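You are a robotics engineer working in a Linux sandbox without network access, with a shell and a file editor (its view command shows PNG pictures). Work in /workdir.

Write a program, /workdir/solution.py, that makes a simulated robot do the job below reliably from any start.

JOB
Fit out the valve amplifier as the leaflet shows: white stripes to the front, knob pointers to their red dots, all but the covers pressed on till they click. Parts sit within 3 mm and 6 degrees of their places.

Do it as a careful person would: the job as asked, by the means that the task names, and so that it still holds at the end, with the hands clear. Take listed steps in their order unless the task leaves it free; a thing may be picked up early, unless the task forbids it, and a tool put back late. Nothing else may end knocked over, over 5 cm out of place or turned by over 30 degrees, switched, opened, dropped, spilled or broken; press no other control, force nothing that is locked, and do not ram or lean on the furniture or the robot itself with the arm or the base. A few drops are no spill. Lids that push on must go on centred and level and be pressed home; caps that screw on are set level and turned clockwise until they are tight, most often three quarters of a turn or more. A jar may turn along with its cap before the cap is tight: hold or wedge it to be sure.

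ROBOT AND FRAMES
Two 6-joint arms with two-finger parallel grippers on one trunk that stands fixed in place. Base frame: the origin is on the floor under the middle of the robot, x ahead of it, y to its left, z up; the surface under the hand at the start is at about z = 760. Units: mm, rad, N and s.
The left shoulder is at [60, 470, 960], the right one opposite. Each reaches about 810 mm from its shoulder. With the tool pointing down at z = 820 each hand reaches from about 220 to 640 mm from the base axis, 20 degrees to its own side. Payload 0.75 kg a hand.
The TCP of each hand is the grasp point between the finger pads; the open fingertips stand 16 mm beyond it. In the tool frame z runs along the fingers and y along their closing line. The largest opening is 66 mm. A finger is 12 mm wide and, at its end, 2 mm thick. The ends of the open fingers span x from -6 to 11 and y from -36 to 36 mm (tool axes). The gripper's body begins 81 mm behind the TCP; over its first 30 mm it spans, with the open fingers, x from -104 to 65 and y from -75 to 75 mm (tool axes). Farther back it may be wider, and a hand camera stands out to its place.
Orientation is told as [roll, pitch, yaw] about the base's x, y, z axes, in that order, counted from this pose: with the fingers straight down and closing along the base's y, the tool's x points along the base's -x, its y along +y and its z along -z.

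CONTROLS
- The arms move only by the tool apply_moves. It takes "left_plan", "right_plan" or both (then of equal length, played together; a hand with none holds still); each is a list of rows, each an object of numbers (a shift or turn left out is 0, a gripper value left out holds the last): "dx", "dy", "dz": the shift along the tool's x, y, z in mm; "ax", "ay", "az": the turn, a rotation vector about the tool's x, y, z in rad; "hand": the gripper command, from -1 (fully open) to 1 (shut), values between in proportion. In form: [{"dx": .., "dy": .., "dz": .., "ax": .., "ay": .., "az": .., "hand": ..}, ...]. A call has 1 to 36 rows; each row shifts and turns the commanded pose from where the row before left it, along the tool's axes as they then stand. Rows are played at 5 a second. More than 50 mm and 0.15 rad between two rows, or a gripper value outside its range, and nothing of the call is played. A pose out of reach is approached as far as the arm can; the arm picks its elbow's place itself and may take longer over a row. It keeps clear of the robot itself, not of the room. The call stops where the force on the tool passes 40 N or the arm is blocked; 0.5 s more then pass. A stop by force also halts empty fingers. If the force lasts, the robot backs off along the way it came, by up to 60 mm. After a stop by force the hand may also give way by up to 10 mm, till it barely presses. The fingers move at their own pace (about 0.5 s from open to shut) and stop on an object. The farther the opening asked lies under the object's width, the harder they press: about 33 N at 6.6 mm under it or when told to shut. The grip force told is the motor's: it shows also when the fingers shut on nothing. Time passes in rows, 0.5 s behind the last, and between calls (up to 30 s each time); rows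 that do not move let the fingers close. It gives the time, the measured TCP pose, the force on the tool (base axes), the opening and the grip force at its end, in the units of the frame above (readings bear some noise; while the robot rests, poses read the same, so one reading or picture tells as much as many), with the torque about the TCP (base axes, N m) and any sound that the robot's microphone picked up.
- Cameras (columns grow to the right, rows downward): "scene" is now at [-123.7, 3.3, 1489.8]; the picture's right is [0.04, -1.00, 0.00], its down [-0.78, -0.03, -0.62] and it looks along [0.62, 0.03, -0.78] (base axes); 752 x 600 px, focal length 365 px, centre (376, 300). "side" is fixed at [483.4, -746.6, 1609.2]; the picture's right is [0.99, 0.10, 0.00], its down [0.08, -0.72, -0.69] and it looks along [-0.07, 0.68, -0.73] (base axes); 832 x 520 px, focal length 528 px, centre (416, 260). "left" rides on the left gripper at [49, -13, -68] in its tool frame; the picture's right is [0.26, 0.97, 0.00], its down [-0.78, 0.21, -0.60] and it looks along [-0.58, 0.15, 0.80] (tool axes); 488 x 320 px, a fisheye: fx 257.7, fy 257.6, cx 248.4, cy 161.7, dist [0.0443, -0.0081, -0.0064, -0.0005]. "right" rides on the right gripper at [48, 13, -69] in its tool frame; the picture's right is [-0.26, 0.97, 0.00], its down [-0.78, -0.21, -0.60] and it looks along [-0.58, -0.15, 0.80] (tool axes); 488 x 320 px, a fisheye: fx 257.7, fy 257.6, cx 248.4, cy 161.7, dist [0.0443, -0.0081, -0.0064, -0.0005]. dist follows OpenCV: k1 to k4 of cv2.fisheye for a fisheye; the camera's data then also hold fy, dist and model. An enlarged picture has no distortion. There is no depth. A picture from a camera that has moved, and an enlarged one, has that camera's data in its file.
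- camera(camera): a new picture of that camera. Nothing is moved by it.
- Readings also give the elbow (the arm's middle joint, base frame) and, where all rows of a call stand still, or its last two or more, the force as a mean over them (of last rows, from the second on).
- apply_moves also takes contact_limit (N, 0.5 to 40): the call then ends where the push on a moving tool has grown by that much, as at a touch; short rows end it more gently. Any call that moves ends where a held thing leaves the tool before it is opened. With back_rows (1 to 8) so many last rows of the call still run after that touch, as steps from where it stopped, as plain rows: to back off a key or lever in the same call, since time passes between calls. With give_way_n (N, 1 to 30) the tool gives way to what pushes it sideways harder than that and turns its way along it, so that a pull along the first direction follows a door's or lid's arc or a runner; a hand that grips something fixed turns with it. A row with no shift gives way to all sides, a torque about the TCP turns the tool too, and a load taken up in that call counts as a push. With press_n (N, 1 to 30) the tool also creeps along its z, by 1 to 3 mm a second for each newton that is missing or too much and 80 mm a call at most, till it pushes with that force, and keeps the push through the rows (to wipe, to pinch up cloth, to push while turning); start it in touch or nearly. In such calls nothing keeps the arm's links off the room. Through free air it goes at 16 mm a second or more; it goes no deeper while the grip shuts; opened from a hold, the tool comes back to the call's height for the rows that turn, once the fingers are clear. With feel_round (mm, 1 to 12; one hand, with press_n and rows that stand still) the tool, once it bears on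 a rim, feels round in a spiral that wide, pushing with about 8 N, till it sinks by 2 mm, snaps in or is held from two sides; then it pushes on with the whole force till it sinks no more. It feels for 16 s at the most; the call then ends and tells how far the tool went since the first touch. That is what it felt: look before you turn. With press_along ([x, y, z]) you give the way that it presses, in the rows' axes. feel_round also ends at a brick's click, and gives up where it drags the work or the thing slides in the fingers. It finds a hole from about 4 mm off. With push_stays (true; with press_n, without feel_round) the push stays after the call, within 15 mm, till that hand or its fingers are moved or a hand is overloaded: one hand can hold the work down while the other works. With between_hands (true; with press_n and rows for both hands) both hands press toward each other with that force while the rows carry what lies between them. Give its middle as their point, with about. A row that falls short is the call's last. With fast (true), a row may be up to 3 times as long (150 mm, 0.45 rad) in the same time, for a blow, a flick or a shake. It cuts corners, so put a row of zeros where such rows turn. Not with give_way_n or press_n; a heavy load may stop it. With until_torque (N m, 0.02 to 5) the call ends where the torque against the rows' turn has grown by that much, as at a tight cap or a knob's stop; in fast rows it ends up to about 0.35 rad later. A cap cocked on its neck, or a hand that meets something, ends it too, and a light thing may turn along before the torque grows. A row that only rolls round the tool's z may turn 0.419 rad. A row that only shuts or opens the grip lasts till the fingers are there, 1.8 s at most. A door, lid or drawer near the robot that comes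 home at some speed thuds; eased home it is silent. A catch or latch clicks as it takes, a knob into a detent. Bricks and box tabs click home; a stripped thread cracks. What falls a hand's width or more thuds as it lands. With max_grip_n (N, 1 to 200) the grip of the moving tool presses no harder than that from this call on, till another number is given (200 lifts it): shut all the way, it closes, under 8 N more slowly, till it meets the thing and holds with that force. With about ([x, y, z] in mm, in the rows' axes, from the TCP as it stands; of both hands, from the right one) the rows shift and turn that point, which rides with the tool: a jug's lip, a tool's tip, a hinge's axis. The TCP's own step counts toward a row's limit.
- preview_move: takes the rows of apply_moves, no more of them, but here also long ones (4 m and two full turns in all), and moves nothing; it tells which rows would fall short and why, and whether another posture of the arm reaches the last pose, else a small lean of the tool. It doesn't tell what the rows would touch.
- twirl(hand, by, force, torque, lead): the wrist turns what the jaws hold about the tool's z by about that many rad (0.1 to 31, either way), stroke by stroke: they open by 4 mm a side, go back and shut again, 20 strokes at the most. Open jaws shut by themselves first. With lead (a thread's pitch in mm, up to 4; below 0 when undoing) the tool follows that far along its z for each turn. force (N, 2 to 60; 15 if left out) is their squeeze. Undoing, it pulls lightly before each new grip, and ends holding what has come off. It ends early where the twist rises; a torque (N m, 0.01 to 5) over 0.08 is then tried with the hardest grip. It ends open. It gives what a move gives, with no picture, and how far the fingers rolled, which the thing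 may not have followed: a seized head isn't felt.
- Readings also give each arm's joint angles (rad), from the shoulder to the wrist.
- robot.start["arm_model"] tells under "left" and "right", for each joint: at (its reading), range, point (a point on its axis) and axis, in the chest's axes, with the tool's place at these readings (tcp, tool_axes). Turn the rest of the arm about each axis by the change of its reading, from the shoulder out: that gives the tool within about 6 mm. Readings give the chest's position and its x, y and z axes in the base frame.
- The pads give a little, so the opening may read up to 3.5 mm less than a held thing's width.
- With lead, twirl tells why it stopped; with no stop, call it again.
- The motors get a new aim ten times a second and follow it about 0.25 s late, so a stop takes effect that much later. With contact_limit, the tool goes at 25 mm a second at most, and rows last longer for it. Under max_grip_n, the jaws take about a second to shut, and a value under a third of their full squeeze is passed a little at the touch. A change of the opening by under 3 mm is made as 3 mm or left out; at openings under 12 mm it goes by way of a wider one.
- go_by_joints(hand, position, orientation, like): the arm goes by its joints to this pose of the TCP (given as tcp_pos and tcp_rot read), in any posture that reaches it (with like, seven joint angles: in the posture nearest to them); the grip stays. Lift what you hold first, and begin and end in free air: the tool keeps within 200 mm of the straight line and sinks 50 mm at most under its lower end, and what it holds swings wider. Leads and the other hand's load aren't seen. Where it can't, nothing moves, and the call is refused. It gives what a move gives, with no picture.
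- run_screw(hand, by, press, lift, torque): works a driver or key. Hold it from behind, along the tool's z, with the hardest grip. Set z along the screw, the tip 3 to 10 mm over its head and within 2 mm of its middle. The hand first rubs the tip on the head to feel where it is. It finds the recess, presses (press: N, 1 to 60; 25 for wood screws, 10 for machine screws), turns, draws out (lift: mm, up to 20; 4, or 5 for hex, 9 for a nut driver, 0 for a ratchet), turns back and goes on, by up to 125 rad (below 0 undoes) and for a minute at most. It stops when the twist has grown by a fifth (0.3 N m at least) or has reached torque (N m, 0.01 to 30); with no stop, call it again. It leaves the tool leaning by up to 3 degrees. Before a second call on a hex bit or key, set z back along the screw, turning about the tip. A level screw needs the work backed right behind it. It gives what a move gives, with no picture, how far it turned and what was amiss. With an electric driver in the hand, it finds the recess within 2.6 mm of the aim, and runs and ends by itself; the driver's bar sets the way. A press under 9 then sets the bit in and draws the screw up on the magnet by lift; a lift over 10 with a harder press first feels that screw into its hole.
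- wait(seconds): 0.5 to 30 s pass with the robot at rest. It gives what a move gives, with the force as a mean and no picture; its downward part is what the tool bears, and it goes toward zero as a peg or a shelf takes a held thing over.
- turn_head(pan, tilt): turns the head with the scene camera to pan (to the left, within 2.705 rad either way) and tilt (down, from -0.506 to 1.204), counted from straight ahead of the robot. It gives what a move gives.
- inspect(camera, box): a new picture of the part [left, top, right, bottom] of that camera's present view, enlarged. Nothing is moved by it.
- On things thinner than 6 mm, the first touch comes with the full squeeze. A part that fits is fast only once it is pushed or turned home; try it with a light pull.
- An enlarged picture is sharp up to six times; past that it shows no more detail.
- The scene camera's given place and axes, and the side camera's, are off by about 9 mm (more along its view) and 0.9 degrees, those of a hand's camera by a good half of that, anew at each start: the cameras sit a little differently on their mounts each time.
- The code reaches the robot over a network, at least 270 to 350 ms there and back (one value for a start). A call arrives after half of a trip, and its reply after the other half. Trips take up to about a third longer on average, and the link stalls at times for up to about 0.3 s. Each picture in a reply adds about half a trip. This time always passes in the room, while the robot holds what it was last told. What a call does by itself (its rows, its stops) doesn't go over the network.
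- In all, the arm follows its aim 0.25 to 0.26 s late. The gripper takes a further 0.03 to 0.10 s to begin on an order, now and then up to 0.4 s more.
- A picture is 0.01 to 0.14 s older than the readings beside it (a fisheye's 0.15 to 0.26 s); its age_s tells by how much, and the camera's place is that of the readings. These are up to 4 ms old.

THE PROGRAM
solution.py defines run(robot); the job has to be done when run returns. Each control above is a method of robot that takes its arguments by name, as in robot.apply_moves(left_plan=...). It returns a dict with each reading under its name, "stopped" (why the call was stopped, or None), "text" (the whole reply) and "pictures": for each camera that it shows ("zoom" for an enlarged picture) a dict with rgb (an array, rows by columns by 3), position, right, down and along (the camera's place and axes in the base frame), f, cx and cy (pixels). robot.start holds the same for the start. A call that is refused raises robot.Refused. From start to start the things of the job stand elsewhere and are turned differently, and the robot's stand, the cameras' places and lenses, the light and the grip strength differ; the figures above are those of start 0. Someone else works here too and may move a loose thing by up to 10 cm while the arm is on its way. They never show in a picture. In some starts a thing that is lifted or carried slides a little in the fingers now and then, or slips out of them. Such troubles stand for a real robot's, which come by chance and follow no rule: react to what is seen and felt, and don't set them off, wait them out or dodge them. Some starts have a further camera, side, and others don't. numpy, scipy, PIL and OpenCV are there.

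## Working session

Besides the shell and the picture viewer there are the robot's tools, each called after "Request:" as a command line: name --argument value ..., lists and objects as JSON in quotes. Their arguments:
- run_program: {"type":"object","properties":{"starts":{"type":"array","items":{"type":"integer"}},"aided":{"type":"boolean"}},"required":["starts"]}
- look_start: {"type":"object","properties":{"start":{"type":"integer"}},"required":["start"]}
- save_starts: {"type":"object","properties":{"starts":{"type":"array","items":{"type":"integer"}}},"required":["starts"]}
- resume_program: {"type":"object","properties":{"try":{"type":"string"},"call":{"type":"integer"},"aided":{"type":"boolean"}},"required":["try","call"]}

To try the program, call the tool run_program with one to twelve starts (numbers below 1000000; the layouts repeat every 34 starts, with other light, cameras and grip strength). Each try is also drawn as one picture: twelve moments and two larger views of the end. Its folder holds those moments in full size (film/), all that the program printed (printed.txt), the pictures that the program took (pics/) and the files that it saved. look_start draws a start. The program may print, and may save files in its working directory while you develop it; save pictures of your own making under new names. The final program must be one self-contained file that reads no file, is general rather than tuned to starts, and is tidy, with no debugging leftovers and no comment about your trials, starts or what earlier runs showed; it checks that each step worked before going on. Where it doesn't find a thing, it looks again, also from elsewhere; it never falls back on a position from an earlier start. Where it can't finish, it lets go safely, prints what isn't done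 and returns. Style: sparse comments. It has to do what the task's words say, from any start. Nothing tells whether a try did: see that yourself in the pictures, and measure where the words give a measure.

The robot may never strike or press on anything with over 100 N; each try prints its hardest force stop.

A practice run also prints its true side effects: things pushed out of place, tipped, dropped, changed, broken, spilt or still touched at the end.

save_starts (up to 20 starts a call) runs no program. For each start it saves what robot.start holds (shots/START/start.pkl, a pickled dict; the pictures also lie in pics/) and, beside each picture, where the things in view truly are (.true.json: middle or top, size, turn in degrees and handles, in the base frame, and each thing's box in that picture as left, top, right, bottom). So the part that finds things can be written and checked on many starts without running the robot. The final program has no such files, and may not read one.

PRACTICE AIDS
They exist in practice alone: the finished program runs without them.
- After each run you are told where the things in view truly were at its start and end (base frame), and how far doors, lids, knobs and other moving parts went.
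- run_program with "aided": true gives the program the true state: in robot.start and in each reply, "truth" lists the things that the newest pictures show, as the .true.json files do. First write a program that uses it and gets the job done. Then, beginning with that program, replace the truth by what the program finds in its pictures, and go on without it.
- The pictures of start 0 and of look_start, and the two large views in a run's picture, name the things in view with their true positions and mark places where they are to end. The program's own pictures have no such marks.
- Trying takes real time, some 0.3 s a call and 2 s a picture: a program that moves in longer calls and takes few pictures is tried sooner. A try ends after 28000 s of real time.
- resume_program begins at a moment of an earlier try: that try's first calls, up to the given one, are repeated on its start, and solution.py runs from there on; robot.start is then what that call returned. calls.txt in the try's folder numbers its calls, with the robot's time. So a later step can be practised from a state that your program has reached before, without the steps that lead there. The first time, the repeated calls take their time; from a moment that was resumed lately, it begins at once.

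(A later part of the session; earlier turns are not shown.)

View /workdir/v/s.png

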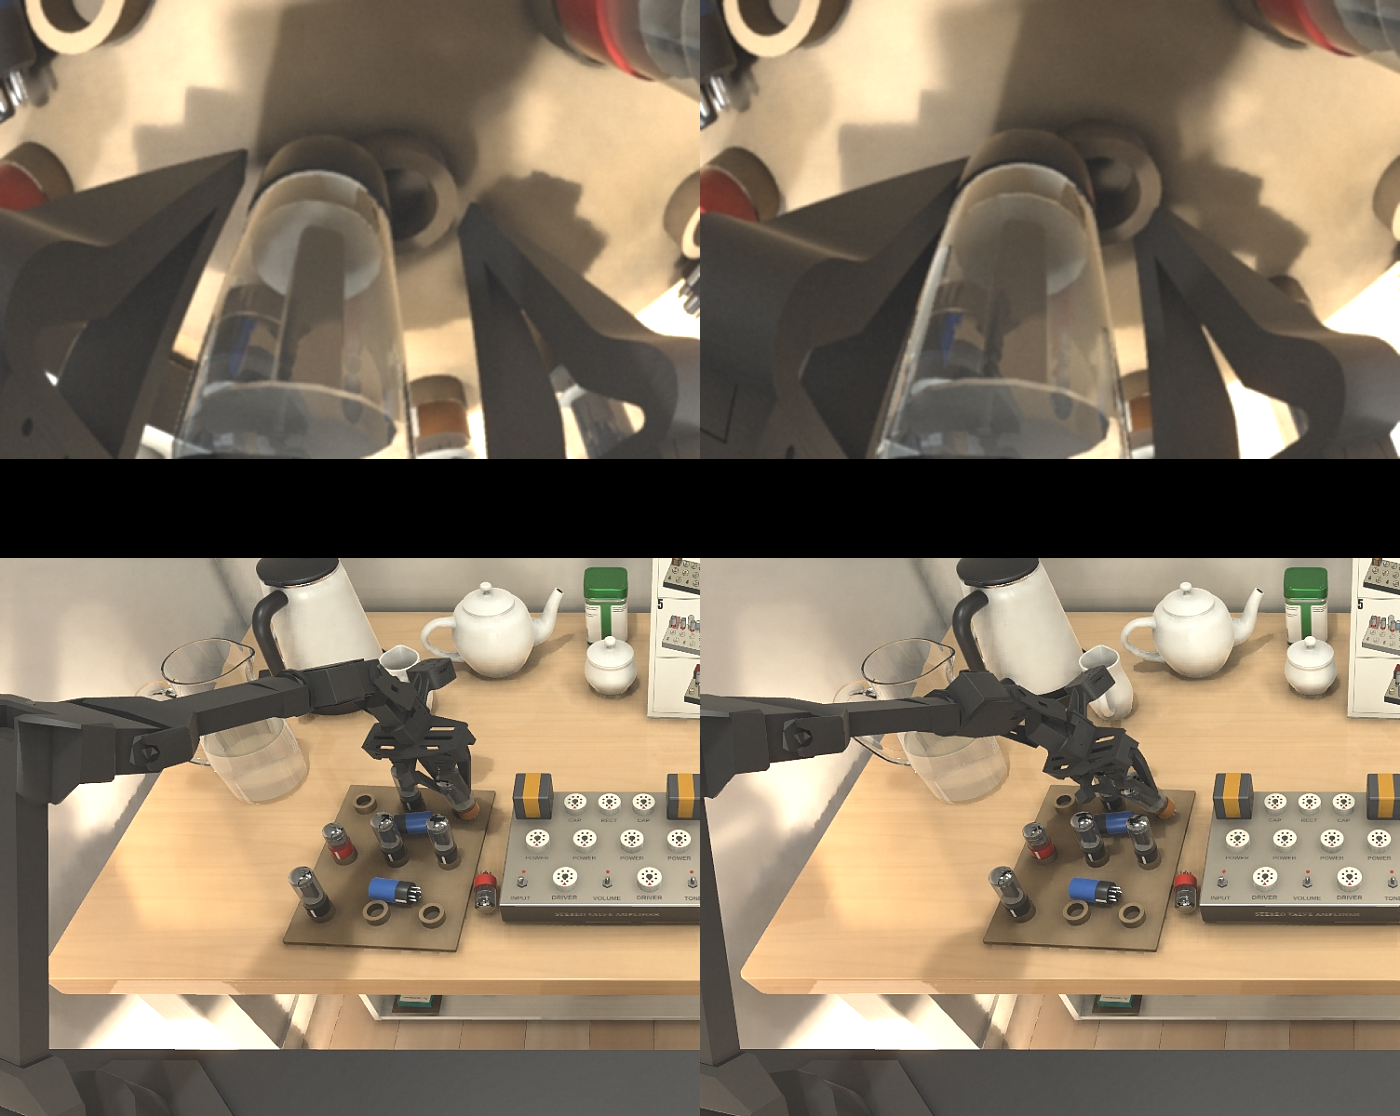

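```bash
cd /workdir && wc -l src/*.py dev/*.py && cat src/a_base.py src/b_arm.py
```

```text
   225 src/a_base.py
   162 src/b_arm.py
   197 src/c_parts.py
   127 src/d_vision.py
   305 src/f_plan.py
   189 src/g_rig.py
   219 src/h_job.py
    56 dev/debug.py
    18 dev/e10.py
    16 dev/e11.py
    26 dev/e2.py
    26 dev/e3.py
    29 dev/e4.py
    57 dev/e5.py
    13 dev/e6.py
    30 dev/e7.py
    24 dev/e8.py
     9 dev/e9.py
    30 dev/fake.py
    30 dev/kin.py
    47 dev/lib.py
    24 dev/mk11.py
   101 dev/rig0.py
    89 dev/vis.py
    45 dev/x0.py
  2094 total
"""Fits out the valve amplifier.

Poses are 4x4 matrices in the amplifier's frame: the origin lies on the table under the
middle of the chassis, x points to its back, y to its left and z up. Units are mm and rad.
"""
from collections import namedtuple
from functools import cached_property, lru_cache

import cv2
import numpy as np
from scipy import ndimage
from scipy.optimize import least_squares
from scipy.spatial.transform import Rotation

PI = np.pi
X, Y, Z = np.eye(3)


# ---------------------------------------------------------------- geometry

def norm(v):
    return np.sqrt((v * v).sum(-1))


def unit(v):
    return v / (norm(v)[..., None] + 1e-12)


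def wrap(angle):
    return (angle + PI) % (2 * PI) - PI


def shift(x=0.0, y=0.0, z=0.0):
    p = np.stack(np.broadcast_arrays(x, y, z), -1)
    T = np.zeros(p.shape[:-1] + (4, 4)) + np.eye(4)
    T[..., :3, 3] = p
    return T


def turn(axis, angle):
    i, j = (axis + 1) % 3, (axis + 2) % 3
    T = np.zeros(np.shape(angle) + (4, 4)) + np.eye(4)
    T[..., i, i] = T[..., j, j] = np.cos(angle)
    T[..., j, i] = np.sin(angle)
    T[..., i, j] = -T[..., j, i]
    return T


def frame(R, p):
    T = shift(*p)
    T[:3, :3] = R
    return T


def inverse(T):
    out = np.zeros_like(T)
    out[..., :3, :3] = np.swapaxes(T[..., :3, :3], -1, -2)
    out[..., :3, 3:] = -out[..., :3, :3] @ T[..., :3, 3:]
    out[..., 3, 3] = 1
    return out


def apply(T, points):
    if T.ndim == 2:
        return np.asarray(points) @ T[:3, :3].T + T[:3, 3]
    return points @ np.swapaxes(T[..., :3, :3], -1, -2) + T[..., None, :3, 3]


def nudge(x):
    """A small motion, given as three shifts (mm) and three turns (hundredths of a rad)."""
    return frame(Rotation.from_rotvec(np.asarray(x[3:6]) / 100).as_matrix(), x[:3])


def nudge_of(T):
    return np.r_[T[:3, 3], Rotation.from_matrix(T[:3, :3]).as_rotvec() * 100]


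def plane_grid(centre, half, step):
    nx, ny = (int(round(h / step)) for h in np.broadcast_to(half, 2))
    x, y = np.meshgrid(np.arange(-nx, nx + 1), np.arange(-ny, ny + 1), indexing="ij")
    return np.stack([x, y, 0 * x], -1) * step + centre


def circle(angles):
    return np.stack([np.cos(angles), np.sin(angles), 0 * angles], -1)


# ---------------------------------------------------------------- cameras

class View:
    """One picture with the pose of its camera."""

    def __init__(self, picture):
        self.rgb = picture["rgb"].astype(np.float32)
        self.green = np.ascontiguousarray(self.rgb[..., 1])
        u, _, v = np.linalg.svd(np.column_stack([picture[k] for k in ("right", "down", "along")]))
        self.told = frame(u @ v, picture["position"])
        self.pose = self.told
        self.focal = np.array([picture["f"], picture.get("fy", picture["f"])])
        self.centre = np.array([picture["cx"], picture["cy"]]) - 0.5
        self.dist = picture.get("dist")
        self.size = np.array(self.rgb.shape[1::-1])
        self.robot = []
        self.slack = 1.0

    @cached_property
    def edges(self):
        """The structure tensor of the picture: xx - yy, 2 xy and xx + yy."""
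        smooth = cv2.GaussianBlur(np.log(self.rgb + 25), (0, 0), 0.7)
        dx, dy = (cv2.Sobel(smooth, -1, *order, scale=0.125) for order in ((1, 0), (0, 1)))
        xx, yy, xy = (dx * dx).sum(2), (dy * dy).sum(2), (dx * dy).sum(2)
        return np.dstack([xx - yy, 2 * xy, xx + yy])

    def stretch(self, angle):
        return np.polyval([*self.dist[::-1], 1], np.minimum(angle, 1.4) ** 2)

    def pixel(self, local):
        if self.dist is None:
            return local[..., :2] / np.maximum(local[..., 2:], 1e-3) * self.focal + self.centre
        radius = norm(local[..., :2]) + 1e-9
        angle = np.arctan2(radius, local[..., 2])
        return local[..., :2] * (angle * self.stretch(angle) / radius)[..., None] * self.focal + self.centre

    def project(self, points):
        return self.pixel(apply(inverse(self.pose), points))

    def inside(self, uv, border=2):
        return ((uv > border) & (uv < self.size - 1 - border)).all(-1)

    def sample(self, image, points):
        return lookup(image, self.project(points), cv2.INTER_CUBIC)


def lookup(image, uv, method=cv2.INTER_LINEAR):
    flat = np.clip(uv, -9, 9999).astype(np.float32).reshape(-1, 2)
    block = np.pad(flat, ((0, -len(flat) % 256), (0, 0))).reshape(-1, 256, 2)
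    values = cv2.remap(image, block, None, method)
    return values.reshape(-1, *image.shape[2:])[:len(flat)].reshape(uv.shape[:-1] + image.shape[2:])


# ---------------------------------------------------------------- the chassis

DECK_Z = 45.0
SOCKET_Z = 58.0
MAT_Z = 8.0
SOCKETS = np.array([[x, y, SOCKET_Z] for x, ys in ((67, (47, 0, -47)), (0, (93, 31, -31, -93)),
                                                   (-64, (53, -53))) for y in ys])
PIN_HOLES = 8.73 * circle(PI / 8 + np.arange(8) * PI / 4)
RED_DOTS = np.array([[-46.5, y, DECK_Z - 0.1] for y in (108, 0, -108)])


def socket_candidates(view, centre, half):
    step = 0.7
    grid = plane_grid(0, 10.6, step)
    holes = np.clip((norm(grid[:, :, None] - PIN_HOLES).min(2) - 1.5) / 1.5 + 0.5, 0, 1)
    template = holes * (0.35 + 0.65 * np.clip((norm(grid) - 4.2) / 1.5 + 0.5, 0, 1))
    area = plane_grid(centre, half, step)
    score = cv2.matchTemplate(view.sample(view.green, area), template.astype(np.float32),
                              cv2.TM_CCOEFF_NORMED)
    i, j = np.nonzero((score == ndimage.maximum_filter(score, 21)) & (score > 0.5))
    best = np.argsort(-score[i, j])[:25]
    return area[i[best] + len(grid) // 2, j[best] + len(grid) // 2]


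def match_sockets(found, slack):
    """Pairs sockets with found spots by the best similarity transform."""
    spots, model = found[:, :2] @ [1, 1j], SOCKETS[:, :2] @ [1, 1j]
    pairs = np.argwhere(abs(model[:, None] - spots) < slack)
    best, result = 2.2, None
    for i, a in pairs:
        for j, b in pairs[pairs[:, 0] > i]:
            scale = (spots[a] - spots[b]) / (model[i] - model[j])
            if abs(abs(scale) - 1) > 0.2 or abs(np.angle(scale)) > 0.6:
                continue
            gap = abs((model[:, None] - model[i]) * scale + spots[a] - spots)
            score = np.clip(1 - gap.min(1) / 12, 0, 1).sum() - abs(model[i] - spots[a]) / slack / 2
            if score > best:
                near = gap.min(1) < 9
                best, result = score, (SOCKETS[near], found[gap.argmin(1)[near]])
    return result


def find_dot(view, point, radius, search):
    step = 0.25
    template = np.clip((norm(plane_grid(0, radius + 1.1, step)) - radius) / 0.9 + 0.5, 0, 1)
    patch = view.sample(view.green, plane_grid(point, radius + 1.1 + search, step))
    score = cv2.matchTemplate(patch, template.astype(np.float32), cv2.TM_CCOEFF_NORMED)
    i, j = np.unravel_index(score.argmax(), score.shape)
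    last = len(score) - 1
    if score[i, j] < 0.8 or not (0 < i < last and 0 < j < last):
        return None
    fine = [(a - c) / 2 / min(a - 2 * b + c, -1e-9) for a, b, c in (score[i - 1:i + 2, j], score[i, j - 1:j + 2])]
    return view.project(point + step * np.array([i + fine[0] - last / 2, j + fine[1] - last / 2, 0]))


def resect(view, points, pixels):
    start = view.pose

    def misfit(x):
        return np.r_[(view.pixel(apply(inverse(start @ nudge(x)), points)) - pixels).ravel(), 0.01 * x]

    fit = least_squares(misfit, np.zeros(6), loss="soft_l1", f_scale=0.5)
    view.pose = start @ nudge(fit.x)
    return np.median(abs(fit.fun))


def locate_camera(view):
    """Corrects view.pose from the marks on the chassis; returns the marks and their pixels."""
    match = match_sockets(socket_candidates(view, SOCKET_Z * Z, (130, 160)), 45)
    if match is None:
        return None
    resect(view, match[0], view.project(match[1]))
    for search in (2, 1):
        marks = []
        for socket in SOCKETS:
            holes = [(p, uv) for p in socket + PIN_HOLES if (uv := find_dot(view, p, 1.5, search)) is not None]
            marks += holes if len(holes) >= 6 else []
        marks += [(p, uv) for p in RED_DOTS if (uv := find_dot(view, p, 2.3, 2)) is not None]
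        if len(marks) < 22:
            return None
        points, pixels = map(np.array, zip(*marks))
        error = resect(view, points, pixels)
    return (points, pixels) if error < 0.4 else None


# ---------------------------------------------------------------- the arms

UPPER_ARM = shift(59.55, 0, 300)
FOREARM = 300.0
WRIST_TO_TCP = 199.7
JOINT_LOW = np.array([-2.9, -1.6, 0.48, -2.9, 0.25, -2.95])
JOINT_HIGH = np.array([2.9, 1.17, 2.75, 2.9, 2.1, 2.95])
TOOL_DOWN = np.diag([-1.0, 1, -1])
FULL_OPENING = 66.0
ROLLS = np.array([True, False, False, True, False, True])
# Link, weight (N) and centre of mass.
WEIGHTS = ((1, 7.8, (42, 0, 210)), (2, 7.2, (0, 0, 190)), (4, 1.1, (0, 0, 45)), (5, 5.9, (-25, 0, 110)))
# By joint, in mrad or mrad per N m.
DROOP = np.array([0, 3.7, -1, 0, 0, 0])
SAG = np.array([5, 2.8, 2.3, 11, 5, 14])
FRICTION = np.array([3.2, 9.3, 5, 3.6, 4.1, 4.3])
LOAD_FRICTION = np.array([0, 1.55, 1.05, 0, 0, 0])
CREEP = np.array([0.6, 0.4, 1, 1, 1, 1]) / 1000
JITTER = np.array([0.7, 0.7, 0.7, 0.25, 0.25, 0.25])


class Arm:
    """Kinematics of one arm. Joint angles are those that the motors read."""

    def __init__(self, name, start):
        self.name = name
        self.side = 1 if name == "left" else -1
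        chest = frame(np.array(start["chest axes"]).T, start["chest position"])
        self.shoulder = chest @ shift(*start["arm_model"][name]["point"][1])
        self.base = self.shoulder
        self.offsets = np.zeros(6)
        self.read(start)
        self.lens = View(start["pictures"][name])
        self.mount = inverse(self.told) @ self.lens.told
        self.heading = np.zeros(6)
        self.restart(self.links(self.q)[-1])
        self.part = self.hold = None

    def read(self, reply):
        R = Rotation.from_euler("xyz", reply[self.name + "_tcp_rot"]).as_matrix() @ TOOL_DOWN
        self.told = frame(R, reply[self.name + "_tcp_pos"])
        self.q = self.solve(inverse(self.shoulder) @ self.told)
        self.width = reply[self.name + "_width"]
        self.force = np.array(reply[self.name + "_contact_force"])

    def links(self, q):
        """The frames of the six joints and of the tool, from the shoulder."""
        s = -self.side
        waist = turn(2, s * q[..., 0])
        upper = waist @ turn(1, q[..., 1])
        elbow = upper @ UPPER_ARM @ turn(1, q[..., 2])
        forearm = elbow @ shift(z=FOREARM) @ turn(2, s * q[..., 3])
        wrist = forearm @ turn(1, q[..., 4])
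        roll = wrist @ turn(2, s * q[..., 5])
        return waist, upper, elbow, forearm, wrist, roll, roll @ shift(z=WRIST_TO_TCP)

    def solve(self, T):
        s = -self.side
        wrist = T[..., :3, 3] - WRIST_TO_TCP * T[..., :3, 2]
        upper, crank = norm(UPPER_ARM[:3, 3]), np.arctan2(UPPER_ARM[0, 3], UPPER_ARM[2, 3])
        waist = np.arctan2(wrist[..., 1], wrist[..., 0])
        bend = np.arccos(np.clip((norm(wrist) ** 2 - upper ** 2 - FOREARM ** 2) / (2 * upper * FOREARM), -1, 0.975))
        lean = (np.arctan2(norm(wrist[..., :2]), wrist[..., 2])
                - np.arctan2(FOREARM * np.sin(bend), upper + FOREARM * np.cos(bend)))
        M = turn(1, -lean - bend) @ turn(2, -waist) @ T
        return np.stack([s * waist, lean - crank, bend + crank, s * np.arctan2(M[..., 1, 2], M[..., 0, 2]),
                         np.arccos(np.clip(M[..., 2, 2], -1, 1)), s * np.arctan2(M[..., 2, 1], -M[..., 2, 0])], -1)

    def pose_at(self, q):
        return self.base @ self.links(q + self.offsets)[-1]

    def joints_for(self, pose):
        return self.solve(inverse(self.base) @ pose) - self.offsets

    @property
    def pose(self):
        return self.pose_at(self.q)

    def jacobian(self, q, point):
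        """How each joint moves a point (given from the shoulder) and turns the tool, as a nudge per rad."""
        links = np.array(self.links(q)[:6])
        axes = np.where(ROLLS[:, None], -self.side * links[:, :3, 2], links[:, :3, 1])
        return np.c_[np.cross(axes, point - links[:, :3, 3]), 100 * axes].T

    def lag(self, q, load=0):
        """How far weight, friction and a further load (N m) leave the joints from their aims."""
        links = self.links(q + 0.001 * np.eye(7, 6))
        energy = sum(weight * links[k][:, 2] @ [*centre, 1] for k, weight, centre in WEIGHTS)
        load = load + energy[6] - energy[:6]
        return (DROOP + SAG * load - self.heading * (FRICTION + LOAD_FRICTION * abs(load))) / 1000

    def restart(self, command):
        """The robot has set its commanded pose anew, to about this one."""
        spread = self.jacobian(self.q, np.zeros(3)) * 0.004
        self.command, self.doubt = command, spread @ spread.T

    def track_command(self):
        """A Kalman update of the commanded pose from where a free move has ended."""
        moving = abs(self.heading) == 1
        effect = np.linalg.inv(self.jacobian(self.q, np.zeros(3)))[moving]
        jitter = (np.linalg.inv(self.jacobian(self.q, self.command[:3, 3])) * JITTER)[moving]
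        surprise = (self.q - self.aim - self.lag(self.q))[moving]
        weight = np.linalg.inv(effect @ self.doubt @ effect.T + jitter @ jitter.T + 1e-6 * np.eye(len(surprise)))
        gain = self.doubt @ effect.T @ weight
        self.command = nudge(gain @ surprise) @ self.command
        self.doubt = self.doubt - gain @ effect @ self.doubt + np.diag(0.03 * JITTER) ** 2

    def load_from(self, q, point, force):
        """The joint torques from a force on this point of the tool."""
        return force @ self.base[:3, :3] @ self.jacobian(q, apply(self.links(q)[-1], point))[:3] / 1000

    @property
    def aim(self):
        return self.solve(self.command)

    def rows(self, aims):
        """Turns joint aims into rows of apply_moves, rounded as the robot rounds them."""
        rows = []
        for aim in aims:
            parts = 2
            while parts > 1:
                way = nudge_of(inverse(self.command) @ self.links(aim)[-1])
                parts = int(max(norm(way[:3]) / 49, norm(way[3:]) / 14.7)) + 1
                step = (way / parts).round(1)
                self.command = self.command @ nudge(step)
                rows.append(dict(zip(("dx", "dy", "dz", "ax", "ay", "az"), (step / [1, 1, 1, 100, 100, 100]).tolist())))
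        return rows

    def aims_along(self, path):
        aims = []
        for q, step in zip(path, np.diff(np.r_[[self.q], path], axis=0)):
            self.heading = np.clip(step / CREEP, -1, 1) if step.any() else self.heading
            aims.append(q - self.lag(q))
        return aims


def joint_margin(q):
    return np.minimum(q - JOINT_LOW, JOINT_HIGH - q).min(-1)


def calibrate(arm, sightings, base, mount):
    """Fits the arm's base, joint offsets and camera mount to its sightings of the chassis."""
    spread = np.r_[30, 30, 2, 0.6, 0.6, 5, 2, 2, 8, 5, 8, 5, 5, 6, 1, 1, 1]
    joints = np.array([s[0] for s in sightings])

    def adopt(x):
        arm.base = base @ nudge(x[:6])
        arm.offsets = np.r_[0, x[6:11]] / 100
        arm.mount = mount @ nudge(x[11:])

    def misfit(x):
        adopt(x)
        cameras = inverse(arm.pose_at(joints) @ arm.mount)
        errors = [(view.pixel(apply(camera, points)) - pixels).ravel() * 7 / np.sqrt(len(points))
                  for camera, (_, view, points, pixels) in zip(cameras, sightings)]
        return np.concatenate(errors + [x / spread])

    fit = least_squares(misfit, np.zeros(len(spread)), loss="soft_l1")
    adopt(fit.x)
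    return np.sqrt(2 * fit.cost / len(sightings))
```

```bash
cd /workdir && cat src/c_parts.py src/d_vision.py
```

```text
# ---------------------------------------------------------------- solids

class Solid:
    """An upright box with rounded vertical edges; without flat sides it is a cylinder."""

    def __init__(self, pose, low, high, radius=0.0, half=(0, 0)):
        self.pose = pose @ shift(z=(low + high) / 2)
        self.into = inverse(self.pose)
        self.centre = self.pose[:3, 3]
        self.half = np.array([*half, (high - low) / 2])
        self.radius = radius
        self.reach = np.hypot(norm(self.half[:2]) + radius, self.half[2])

    def distance(self, points):
        x, y, z = np.moveaxis(abs(apply(self.into, points)) - self.half, -1, 0)
        return corner_distance(corner_distance(x, y) - self.radius, z)

    def surface(self, step):
        if self.radius:
            ring = self.radius * circle(np.linspace(0, 2 * PI, int(7 * self.radius / step) + 4, endpoint=False))
            heights = np.linspace(-self.half[2], self.half[2], int(2 * self.half[2] / step) + 2)
            points = [ring + z * Z for z in heights] + [ring[::2] / 2 + z * Z for z in heights[[0, -1]]]
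            return apply(self.pose, np.concatenate(points))
        axes = [np.linspace(-h, h, int(2 * h / step) + 2) for h in self.half]
        grid = np.stack(np.meshgrid(*axes), -1).reshape(-1, 3)
        return apply(self.pose, grid[np.isclose(abs(grid), self.half).any(1)])


def corner_distance(a, b):
    return np.minimum(np.maximum(a, b), 0) + np.sqrt(np.maximum(a, 0) ** 2 + np.maximum(b, 0) ** 2)


def block(pose, x, y, z):
    return Solid(pose @ shift(sum(x) / 2, sum(y) / 2), *z, half=((x[1] - x[0]) / 2, (y[1] - y[0]) / 2))


def distance_to(solids, points, limit=40.0):
    flat = points.reshape(-1, 3)
    result = np.full(len(flat), limit)
    square = (flat * flat).sum(1)
    for solid in solids:
        near = np.flatnonzero(square - 2 * flat @ solid.centre < (solid.reach + limit) ** 2 - solid.centre @ solid.centre)
        result[near] = np.minimum(result[near], solid.distance(flat[near]))
    return result.reshape(points.shape[:-1])


class Fingers:
    DEPTH = np.array([-72, -55, -40, -20, 0, 8, 16])
    BACK = np.array([-20, -27, -24, -17, -8, -4.5, -1.5])
    FRONT = np.array([20, 29, 25, 17.5, 11.5, 10, 8.5])
    THICKNESS = np.array([31, 28, 25, 18, 9.5, 6, 2.5])

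    def __init__(self, pose, opening, sweep):
        self.pose, self.into, self.gap, self.sweep = pose, inverse(pose), opening / 2, sweep / 2
        self.centre, self.reach = apply(pose, -35 * Z), 80

    def section(self, z):
        return (np.interp(z, self.DEPTH, table) for table in (self.BACK, self.FRONT, self.THICKNESS + self.sweep))

    def distance(self, points):
        x, y, z = np.moveaxis(apply(self.into, points), -1, 0)
        back, front, thickness = self.section(z)
        across = np.maximum(self.gap - abs(y), (abs(y) - self.gap - thickness) * 0.92)
        return corner_distance(corner_distance(np.maximum(back - x, x - front) * 0.93, across), abs(z + 28) - 44)

    def surface(self, step):
        points = []
        for z in (16, 11, 6, 0, -7, -14, -22, -30, -39, -48, -58):
            back, front, thickness = self.section(z)
            points += [[x, side * (self.gap + t), z] for x in np.linspace(back, front, int((front - back) / step) + 3)
                       for t in (0, thickness) for side in (1, -1)]
        return apply(self.pose, points)


def gripper_solids(pose, opening, sweep=0):
    return [Fingers(pose, opening, sweep),
            block(pose, (-34, 28), (-76, 76), (-97, -71)),
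            block(pose, (-114, 20), (-25, 25), (-135, -94)),
            block(pose, (28, 65), (-25, 25), (-100, -69)),
            Solid(pose, -232, -132, 34)]


def arm_solids(arm, q):
    links = arm.links(q + arm.offsets)
    return [block(arm.base @ links[1], (-30, 30), (-40, 40), (0, 300)),
            Solid(arm.base @ links[2], -70, FOREARM + 20, 42)]


TRANSFORMERS = np.array([[68, y, DECK_Z] for y in (104, -104)])
SHAFTS = np.array([[-66, y, DECK_Z] for y in (108, 0, -108)])
CHASSIS = ([Solid(shift(), 0, DECK_Z, half=(100, 135))]
           + [Solid(shift(*p), -13, 0, 15) for p in SOCKETS]
           + [Solid(shift(*p), 0, 43, half=(24, 24)) for p in TRANSFORMERS]
           + [Solid(shift(*p), 0, 15, 4) for p in SHAFTS])


# ---------------------------------------------------------------- the parts

class Round:
    """A kind of part that is turned about its z. Its x points to the stripe or pointer."""

    def __init__(self, name, profile):
        self.name = name
        self.z, self.r = np.array([row[:2] for row in profile], float).T
        self.colours = np.array([row[2] for row in profile[:-1]])
        self.length, self.radius = self.z[-1], self.r.max()
        self.slopes = unit(np.stack([np.diff(self.z), -np.diff(self.r)], -1))
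        self.sharp = (self.colours[1:] != self.colours[:-1]) | ((self.slopes[1:] * self.slopes[:-1]).sum(1) < 0.5)

    def solids(self, pose):
        pins = [Solid(pose, 0, self.z[0], 10)] if self.z[0] else []
        return [Solid(pose, self.z[0], self.length, self.radius)] + pins

    def facing(self, eye, angles):
        """The cosine between each band's normal and the way to the eye, by band and angle."""
        out = circle(angles) @ eye - self.r[:-1, None]
        return (self.slopes[:, :1] * out + self.slopes[:, 1:] * (eye[2] - self.z[:-1, None])) / norm(eye)

    def outline(self, eye):
        """Points on the edges that an eye at this place sees, and the edges' directions."""
        angles = np.linspace(0, 2 * PI, 40, endpoint=False)
        seen = self.facing(eye, angles) > 0
        k, a = np.nonzero((seen[1:] ^ seen[:-1]) | (seen[1:] & self.sharp[:, None]))
        points = [circle(angles[a]) * self.r[k + 1, None] + self.z[k + 1, None] * Z]
        ways = [circle(angles[a] + PI / 2)]
        for k in np.flatnonzero(np.diff(self.z) > 3):
            cosine = (self.r[k] - self.slopes[k, 1] / self.slopes[k, 0] * (eye[2] - self.z[k])) / (norm(eye[:2]) + 1e-6)
            if abs(cosine) < 0.97:
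                for out in circle(np.arctan2(eye[1], eye[0]) + np.array([1, -1]) * np.arccos(cosine)):
                    a, b = (out * self.r[j] + self.z[j] * Z for j in (k, k + 1))
                    points.append(along_edge(a, b, eye))
                    ways.append(unit(b - a) + 0 * points[-1])
        return np.concatenate(points), np.concatenate(ways)


def along_edge(a, b, eye):
    count = int(norm(np.cross(b - a, unit(eye - a))) / 2.3) + 1
    return a + (b - a) * ((np.arange(count) + 0.5) / count)[:, None]


class Box:
    name, length, radius = "transformer cover", 48.0, 27.0

    def solids(self, pose):
        return [Solid(pose, 0, self.length, half=(self.radius, self.radius))]

    def outline(self, eye):
        half = np.array([self.radius, self.radius, self.length / 2])
        middle, points, ways = half[2] * Z, [], []
        faces = [sign * axis for axis in (X, Y, Z) for sign in (1, -1)]
        for i, m in enumerate(faces):
            for n in faces[:i - i % 2]:
                if max((eye - middle - m * half) @ m, (eye - middle - n * half) @ n) > 0:
                    way = np.cross(m, n)
                    a, b = (middle + (m + n + end * way) * (half - 0.25) for end in (0.93, -0.93))
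                    points.append(along_edge(a, b, eye))
                    ways.append(way + 0 * points[-1])
        return np.concatenate(points), np.concatenate(ways)


def valve(name, length, radius, colour):
    dome = [(length - drop, share * radius, "dome") for drop, share in ((6.2, 0.97), (3, 0.73), (0.8, 0.39), (0, 0))]
    return Round(name, [(11, 0, colour), (11, 14.8, colour), (27, 14.8, "glass"),
                        (42 if radius > 15 else 29.9, radius, "glass"), (length - 8.7, radius, "glass"), *dome])


COVER = Box()
CAPACITOR = Round("capacitor", [(11, 0, "black"), (11, 14.8, "black"), (27, 14.8, "blue"), (61.6, 14.8, "blue"),
                                (63.2, 13.2, "blue"), (63.2, 11, "steel"), (63.2, 0, "")])
RECTIFIER = valve("rectifier valve", 95.2, 17.9, "brown")
POWER = valve("power valve", 83.3, 14.5, "black")
DRIVER = valve("driver valve", 59.2, 13.75, "red")
KNOB = Round("amplifier knob", [(0, 0, "cream"), (0, 13.5, "cream"), (15.8, 13.5, "cream"), (16.5, 12.8, "cream"),
                                (16.5, 0, "")])
SHIELD = Round("valve shield", [(0, 0, "hollow"), (0, 16.9, "steel"), (0, 18.5, "steel"), (68, 18.5, "steel"),
                                (68, 7, "hollow"), (68, 0, "")])


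class Part:
    def __init__(self, kind, pose):
        self.kind, self.pose = kind, pose
        self.keyed = kind in (COVER, SHIELD)
        self.unseen = np.ones(360, bool)
        self.failures = 0

    @property
    def centre(self):
        return apply(self.pose, self.kind.length / 2 * Z)

    @property
    def upright(self):
        return abs(self.pose[2, 2]) > 0.85

    def solids(self):
        return self.kind.solids(self.pose)


# ---------------------------------------------------------------- measuring a part

Fit = namedtuple("Fit", "pose share count by_view")
RAY_STEPS = 1.5 * 1.2 ** np.arange(34)


def in_sight(view, points, solids):
    """Which points the camera sees past these solids and the robot."""
    eye = view.pose[:3, 3]
    steps = RAY_STEPS[RAY_STEPS < norm(eye - points).min(initial=999) - 25]
    rays = points[:, None] + unit(eye - points)[:, None] * steps[:, None]
    free = distance_to(solids + view.robot, rays, 8.0) > 0.3 + 0.012 * steps
    return free.all(1) & view.inside(view.project(points), 3)


def edge_peaks(view, uv, normals, scale, reach):
    """The places (mm) and strengths of the best few edges across each point."""
    steps = np.arange(-reach, reach + 1e-6, max(0.6 / np.median(scale), reach / 45))
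    tensor = lookup(view.edges, uv[:, None] + (normals * scale[:, None])[:, None] * steps[:, None])
    nx, ny = normals.T[..., None]
    size = np.sqrt(tensor[..., 2]) + 1e-6
    response = (tensor[..., 0] * (nx * nx - ny * ny) + tensor[..., 1] * 2 * nx * ny) / size
    a, b, c = response[:, :-2], response[:, 1:-1], response[:, 2:]
    agreement = np.clip(b / size[:, 1:-1], 0, 1)
    strength = (b > a) * (b >= c) * agreement ** 3 * b * b / (b * b + 0.03 ** 2)
    place = steps[1:-1] + (steps[1] - steps[0]) * np.clip((a - c) / 2 / np.minimum(a - 2 * b + c, -1e-9), -1, 1)
    best = np.argsort(-strength, 1)[:, :4]
    return np.take_along_axis(place, best, 1), np.take_along_axis(strength, best, 1)


def edge_evidence(kind, pose, view, solids, axes, reach):
    points, ways = kind.outline(apply(inverse(pose), view.pose[:3, 3]))
    points, ways = apply(pose, points), ways @ pose[:3, :3].T
    seen = in_sight(view, points, solids)
    if seen.sum() < 8:
        return None
    points, ways = points[seen], ways[seen]
    across = unit(np.cross(ways, view.pose[:3, 3] - points))
    uv = view.project(points)
    normals = unit(view.project(points + 0.1 * ways) - uv)[:, ::-1] * [1, -1]
    scale = ((view.project(points + 0.1 * across) - uv) * normals).sum(1) * 10
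    place, strength = edge_peaks(view, uv, normals * np.sign(scale)[:, None], abs(scale), reach)
    R = axes[:3, :3]
    effect = np.c_[across @ R, np.cross(points - axes[:3, 3], across) @ R / 100]
    return effect, across @ view.pose[:3, :2], place, strength, np.hypot(0.35, 0.6 / scale)


def fit_edges(kind, pose, views, solids, axes, spread):
    """Moves a part until its outline meets the edges in the views.

    spread tells how far it is expected to be off, along and about the given axes.
    The result holds the pose, the share of the outline that was found, how many of its
    points were in sight, and the pose as each view has it.
    """
    rng = np.random.default_rng(0)
    spread = np.r_[spread, np.repeat([view.slack for view in views], 2)]
    start, x = inverse(axes) @ pose, np.zeros(len(spread))
    wide = 2 * spread[:3].max() + 3
    for reach, tries in ((wide, 48), (min(wide, 5), 12), (2.5, 1)):
        found = [(i, e) for i, view in enumerate(views) if (e := edge_evidence(kind, pose, view, solids, axes, reach))]
        if not found:
            return Fit(pose, 0.0, 0, {})
        effect = np.concatenate([np.c_[e[0], np.kron(np.eye(len(views))[i], e[1])] for i, e in found])
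        place, strength, noise = (np.concatenate([e[k] for _, e in found]) for k in (2, 3, 4))
        place = (place + (effect[:, :6] @ x[:6])[:, None]).astype(np.float32)
        guesses = x + rng.normal(size=(tries, len(x))) * spread * np.linspace(0, 1.3 * reach / wide, tries)[:, None]
        for blur in (0.22 * reach, 0.15 * reach, 0.1 * reach, 0.06 * reach, 0.03 * reach, 0, 0):
            variance = (noise ** 2 + blur ** 2).astype(np.float32)[:, None]
            pull = strength * np.exp(-(place - (guesses @ effect.T).astype(np.float32)[..., None]) ** 2 / 2 / variance)
            weight = 0.25 * pull / variance
            normal = (effect.T * weight.sum(2)[:, None]) @ effect + np.diag(spread ** -2.0)
            guesses = np.linalg.solve(normal, ((weight * place).sum(2) @ effect)[..., None])[..., 0]
        support = pull.max(2).sum(1)
        best = np.argmax(support - 2 * ((guesses / spread) ** 2).sum(1))
        x = guesses[best]
        pose = axes @ nudge(x) @ start
    by_view = {views[i]: shift(*views[i].pose[:3, :2] @ x[6 + 2 * i:8 + 2 * i]) @ pose for i, _ in found}
    return Fit(pose, support[best] / len(noise), len(noise), by_view)


def mark_contrast(kind, fit, solids):
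    """For each degree about the part's axis: how much it looks like the stripe or pointer, and how well it shows."""
    angles = np.radians(np.arange(360))
    out, sideways = circle(angles), circle(angles + PI / 2)
    if kind is KNOB:
        line, normals, width, sign = out[:, None] * np.arange(6, 12.0)[:, None] + 16.8 * Z, 0 * out + Z, 2.0, -1
    else:
        line, normals, width, sign = out[:, None] * 15.1 + np.arange(14, 25, 2)[:, None] * Z, out, 3.0, 1
    across = width * np.array([-0.85, -0.3, 0, 0.3, 0.85])
    strip = line[:, :, None] + sideways[:, None, None] * across[:, None]
    total, weights = np.zeros(360), np.zeros(360)
    for view, pose in fit.by_view.items():
        eye = apply(inverse(pose), view.pose[:3, 3])
        to_eye = unit(eye - line[:, 3])
        seen = in_sight(view, apply(pose, line[::3].reshape(-1, 3)), solids).reshape(120, -1).repeat(3, 0)
        seen &= ((to_eye * normals).sum(1) > 0.12)[:, None]
        light = np.log(view.sample(view.rgb, apply(pose, strip))[..., 1:].mean(-1).clip(0) + 20) * sign
        contrast = (light[..., 1:4].mean(-1) - light[..., [0, 4]].max(-1)).clip(-0.1, 1)
        pixels = width * view.focal[0] / norm(eye) * norm(np.cross(sideways, to_eye))
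        weight = (seen.sum(1) >= 4) * (abs((sideways * to_eye).sum(1)) < 0.85) * np.clip(pixels - 1.5, 0, 8) ** 2
        total += weight * (contrast * seen).sum(1) / np.maximum(seen.sum(1), 1)
        weights += weight
    return total / (weights + 0.5), weights


def adopt_fit(part, fit, solids):
    """Gives the part the fitted pose, with x toward its mark. Tells whether the mark was seen."""
    part.pose = fit.pose
    if part.kind in (COVER, SHIELD):
        return True
    score, weights = mark_contrast(part.kind, fit, solids)
    peak = score.argmax()
    if score[peak] > 0.16:
        near = np.arange(-7, 8)
        mass = (score[(peak + near) % 360] - score[peak] / 3).clip(0)
        part.pose = fit.pose @ turn(2, np.radians(peak + mass @ near / mass.sum()))
        part.keyed = True
        return True
    if part.keyed and np.roll(weights, 25)[:51].min() > 8:
        part.keyed, part.unseen = False, np.ones(360, bool)
    if not part.keyed:
        part.unseen = (part.unseen if (part.unseen & (weights < 4)).any() else True) & (weights < 4)
        hiding = ndimage.gaussian_filter1d(part.unseen * 1.0, 30, mode="wrap").argmax()
        part.pose, part.unseen = fit.pose @ turn(2, np.radians(hiding)), np.roll(part.unseen, -hiding)
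    return False
```

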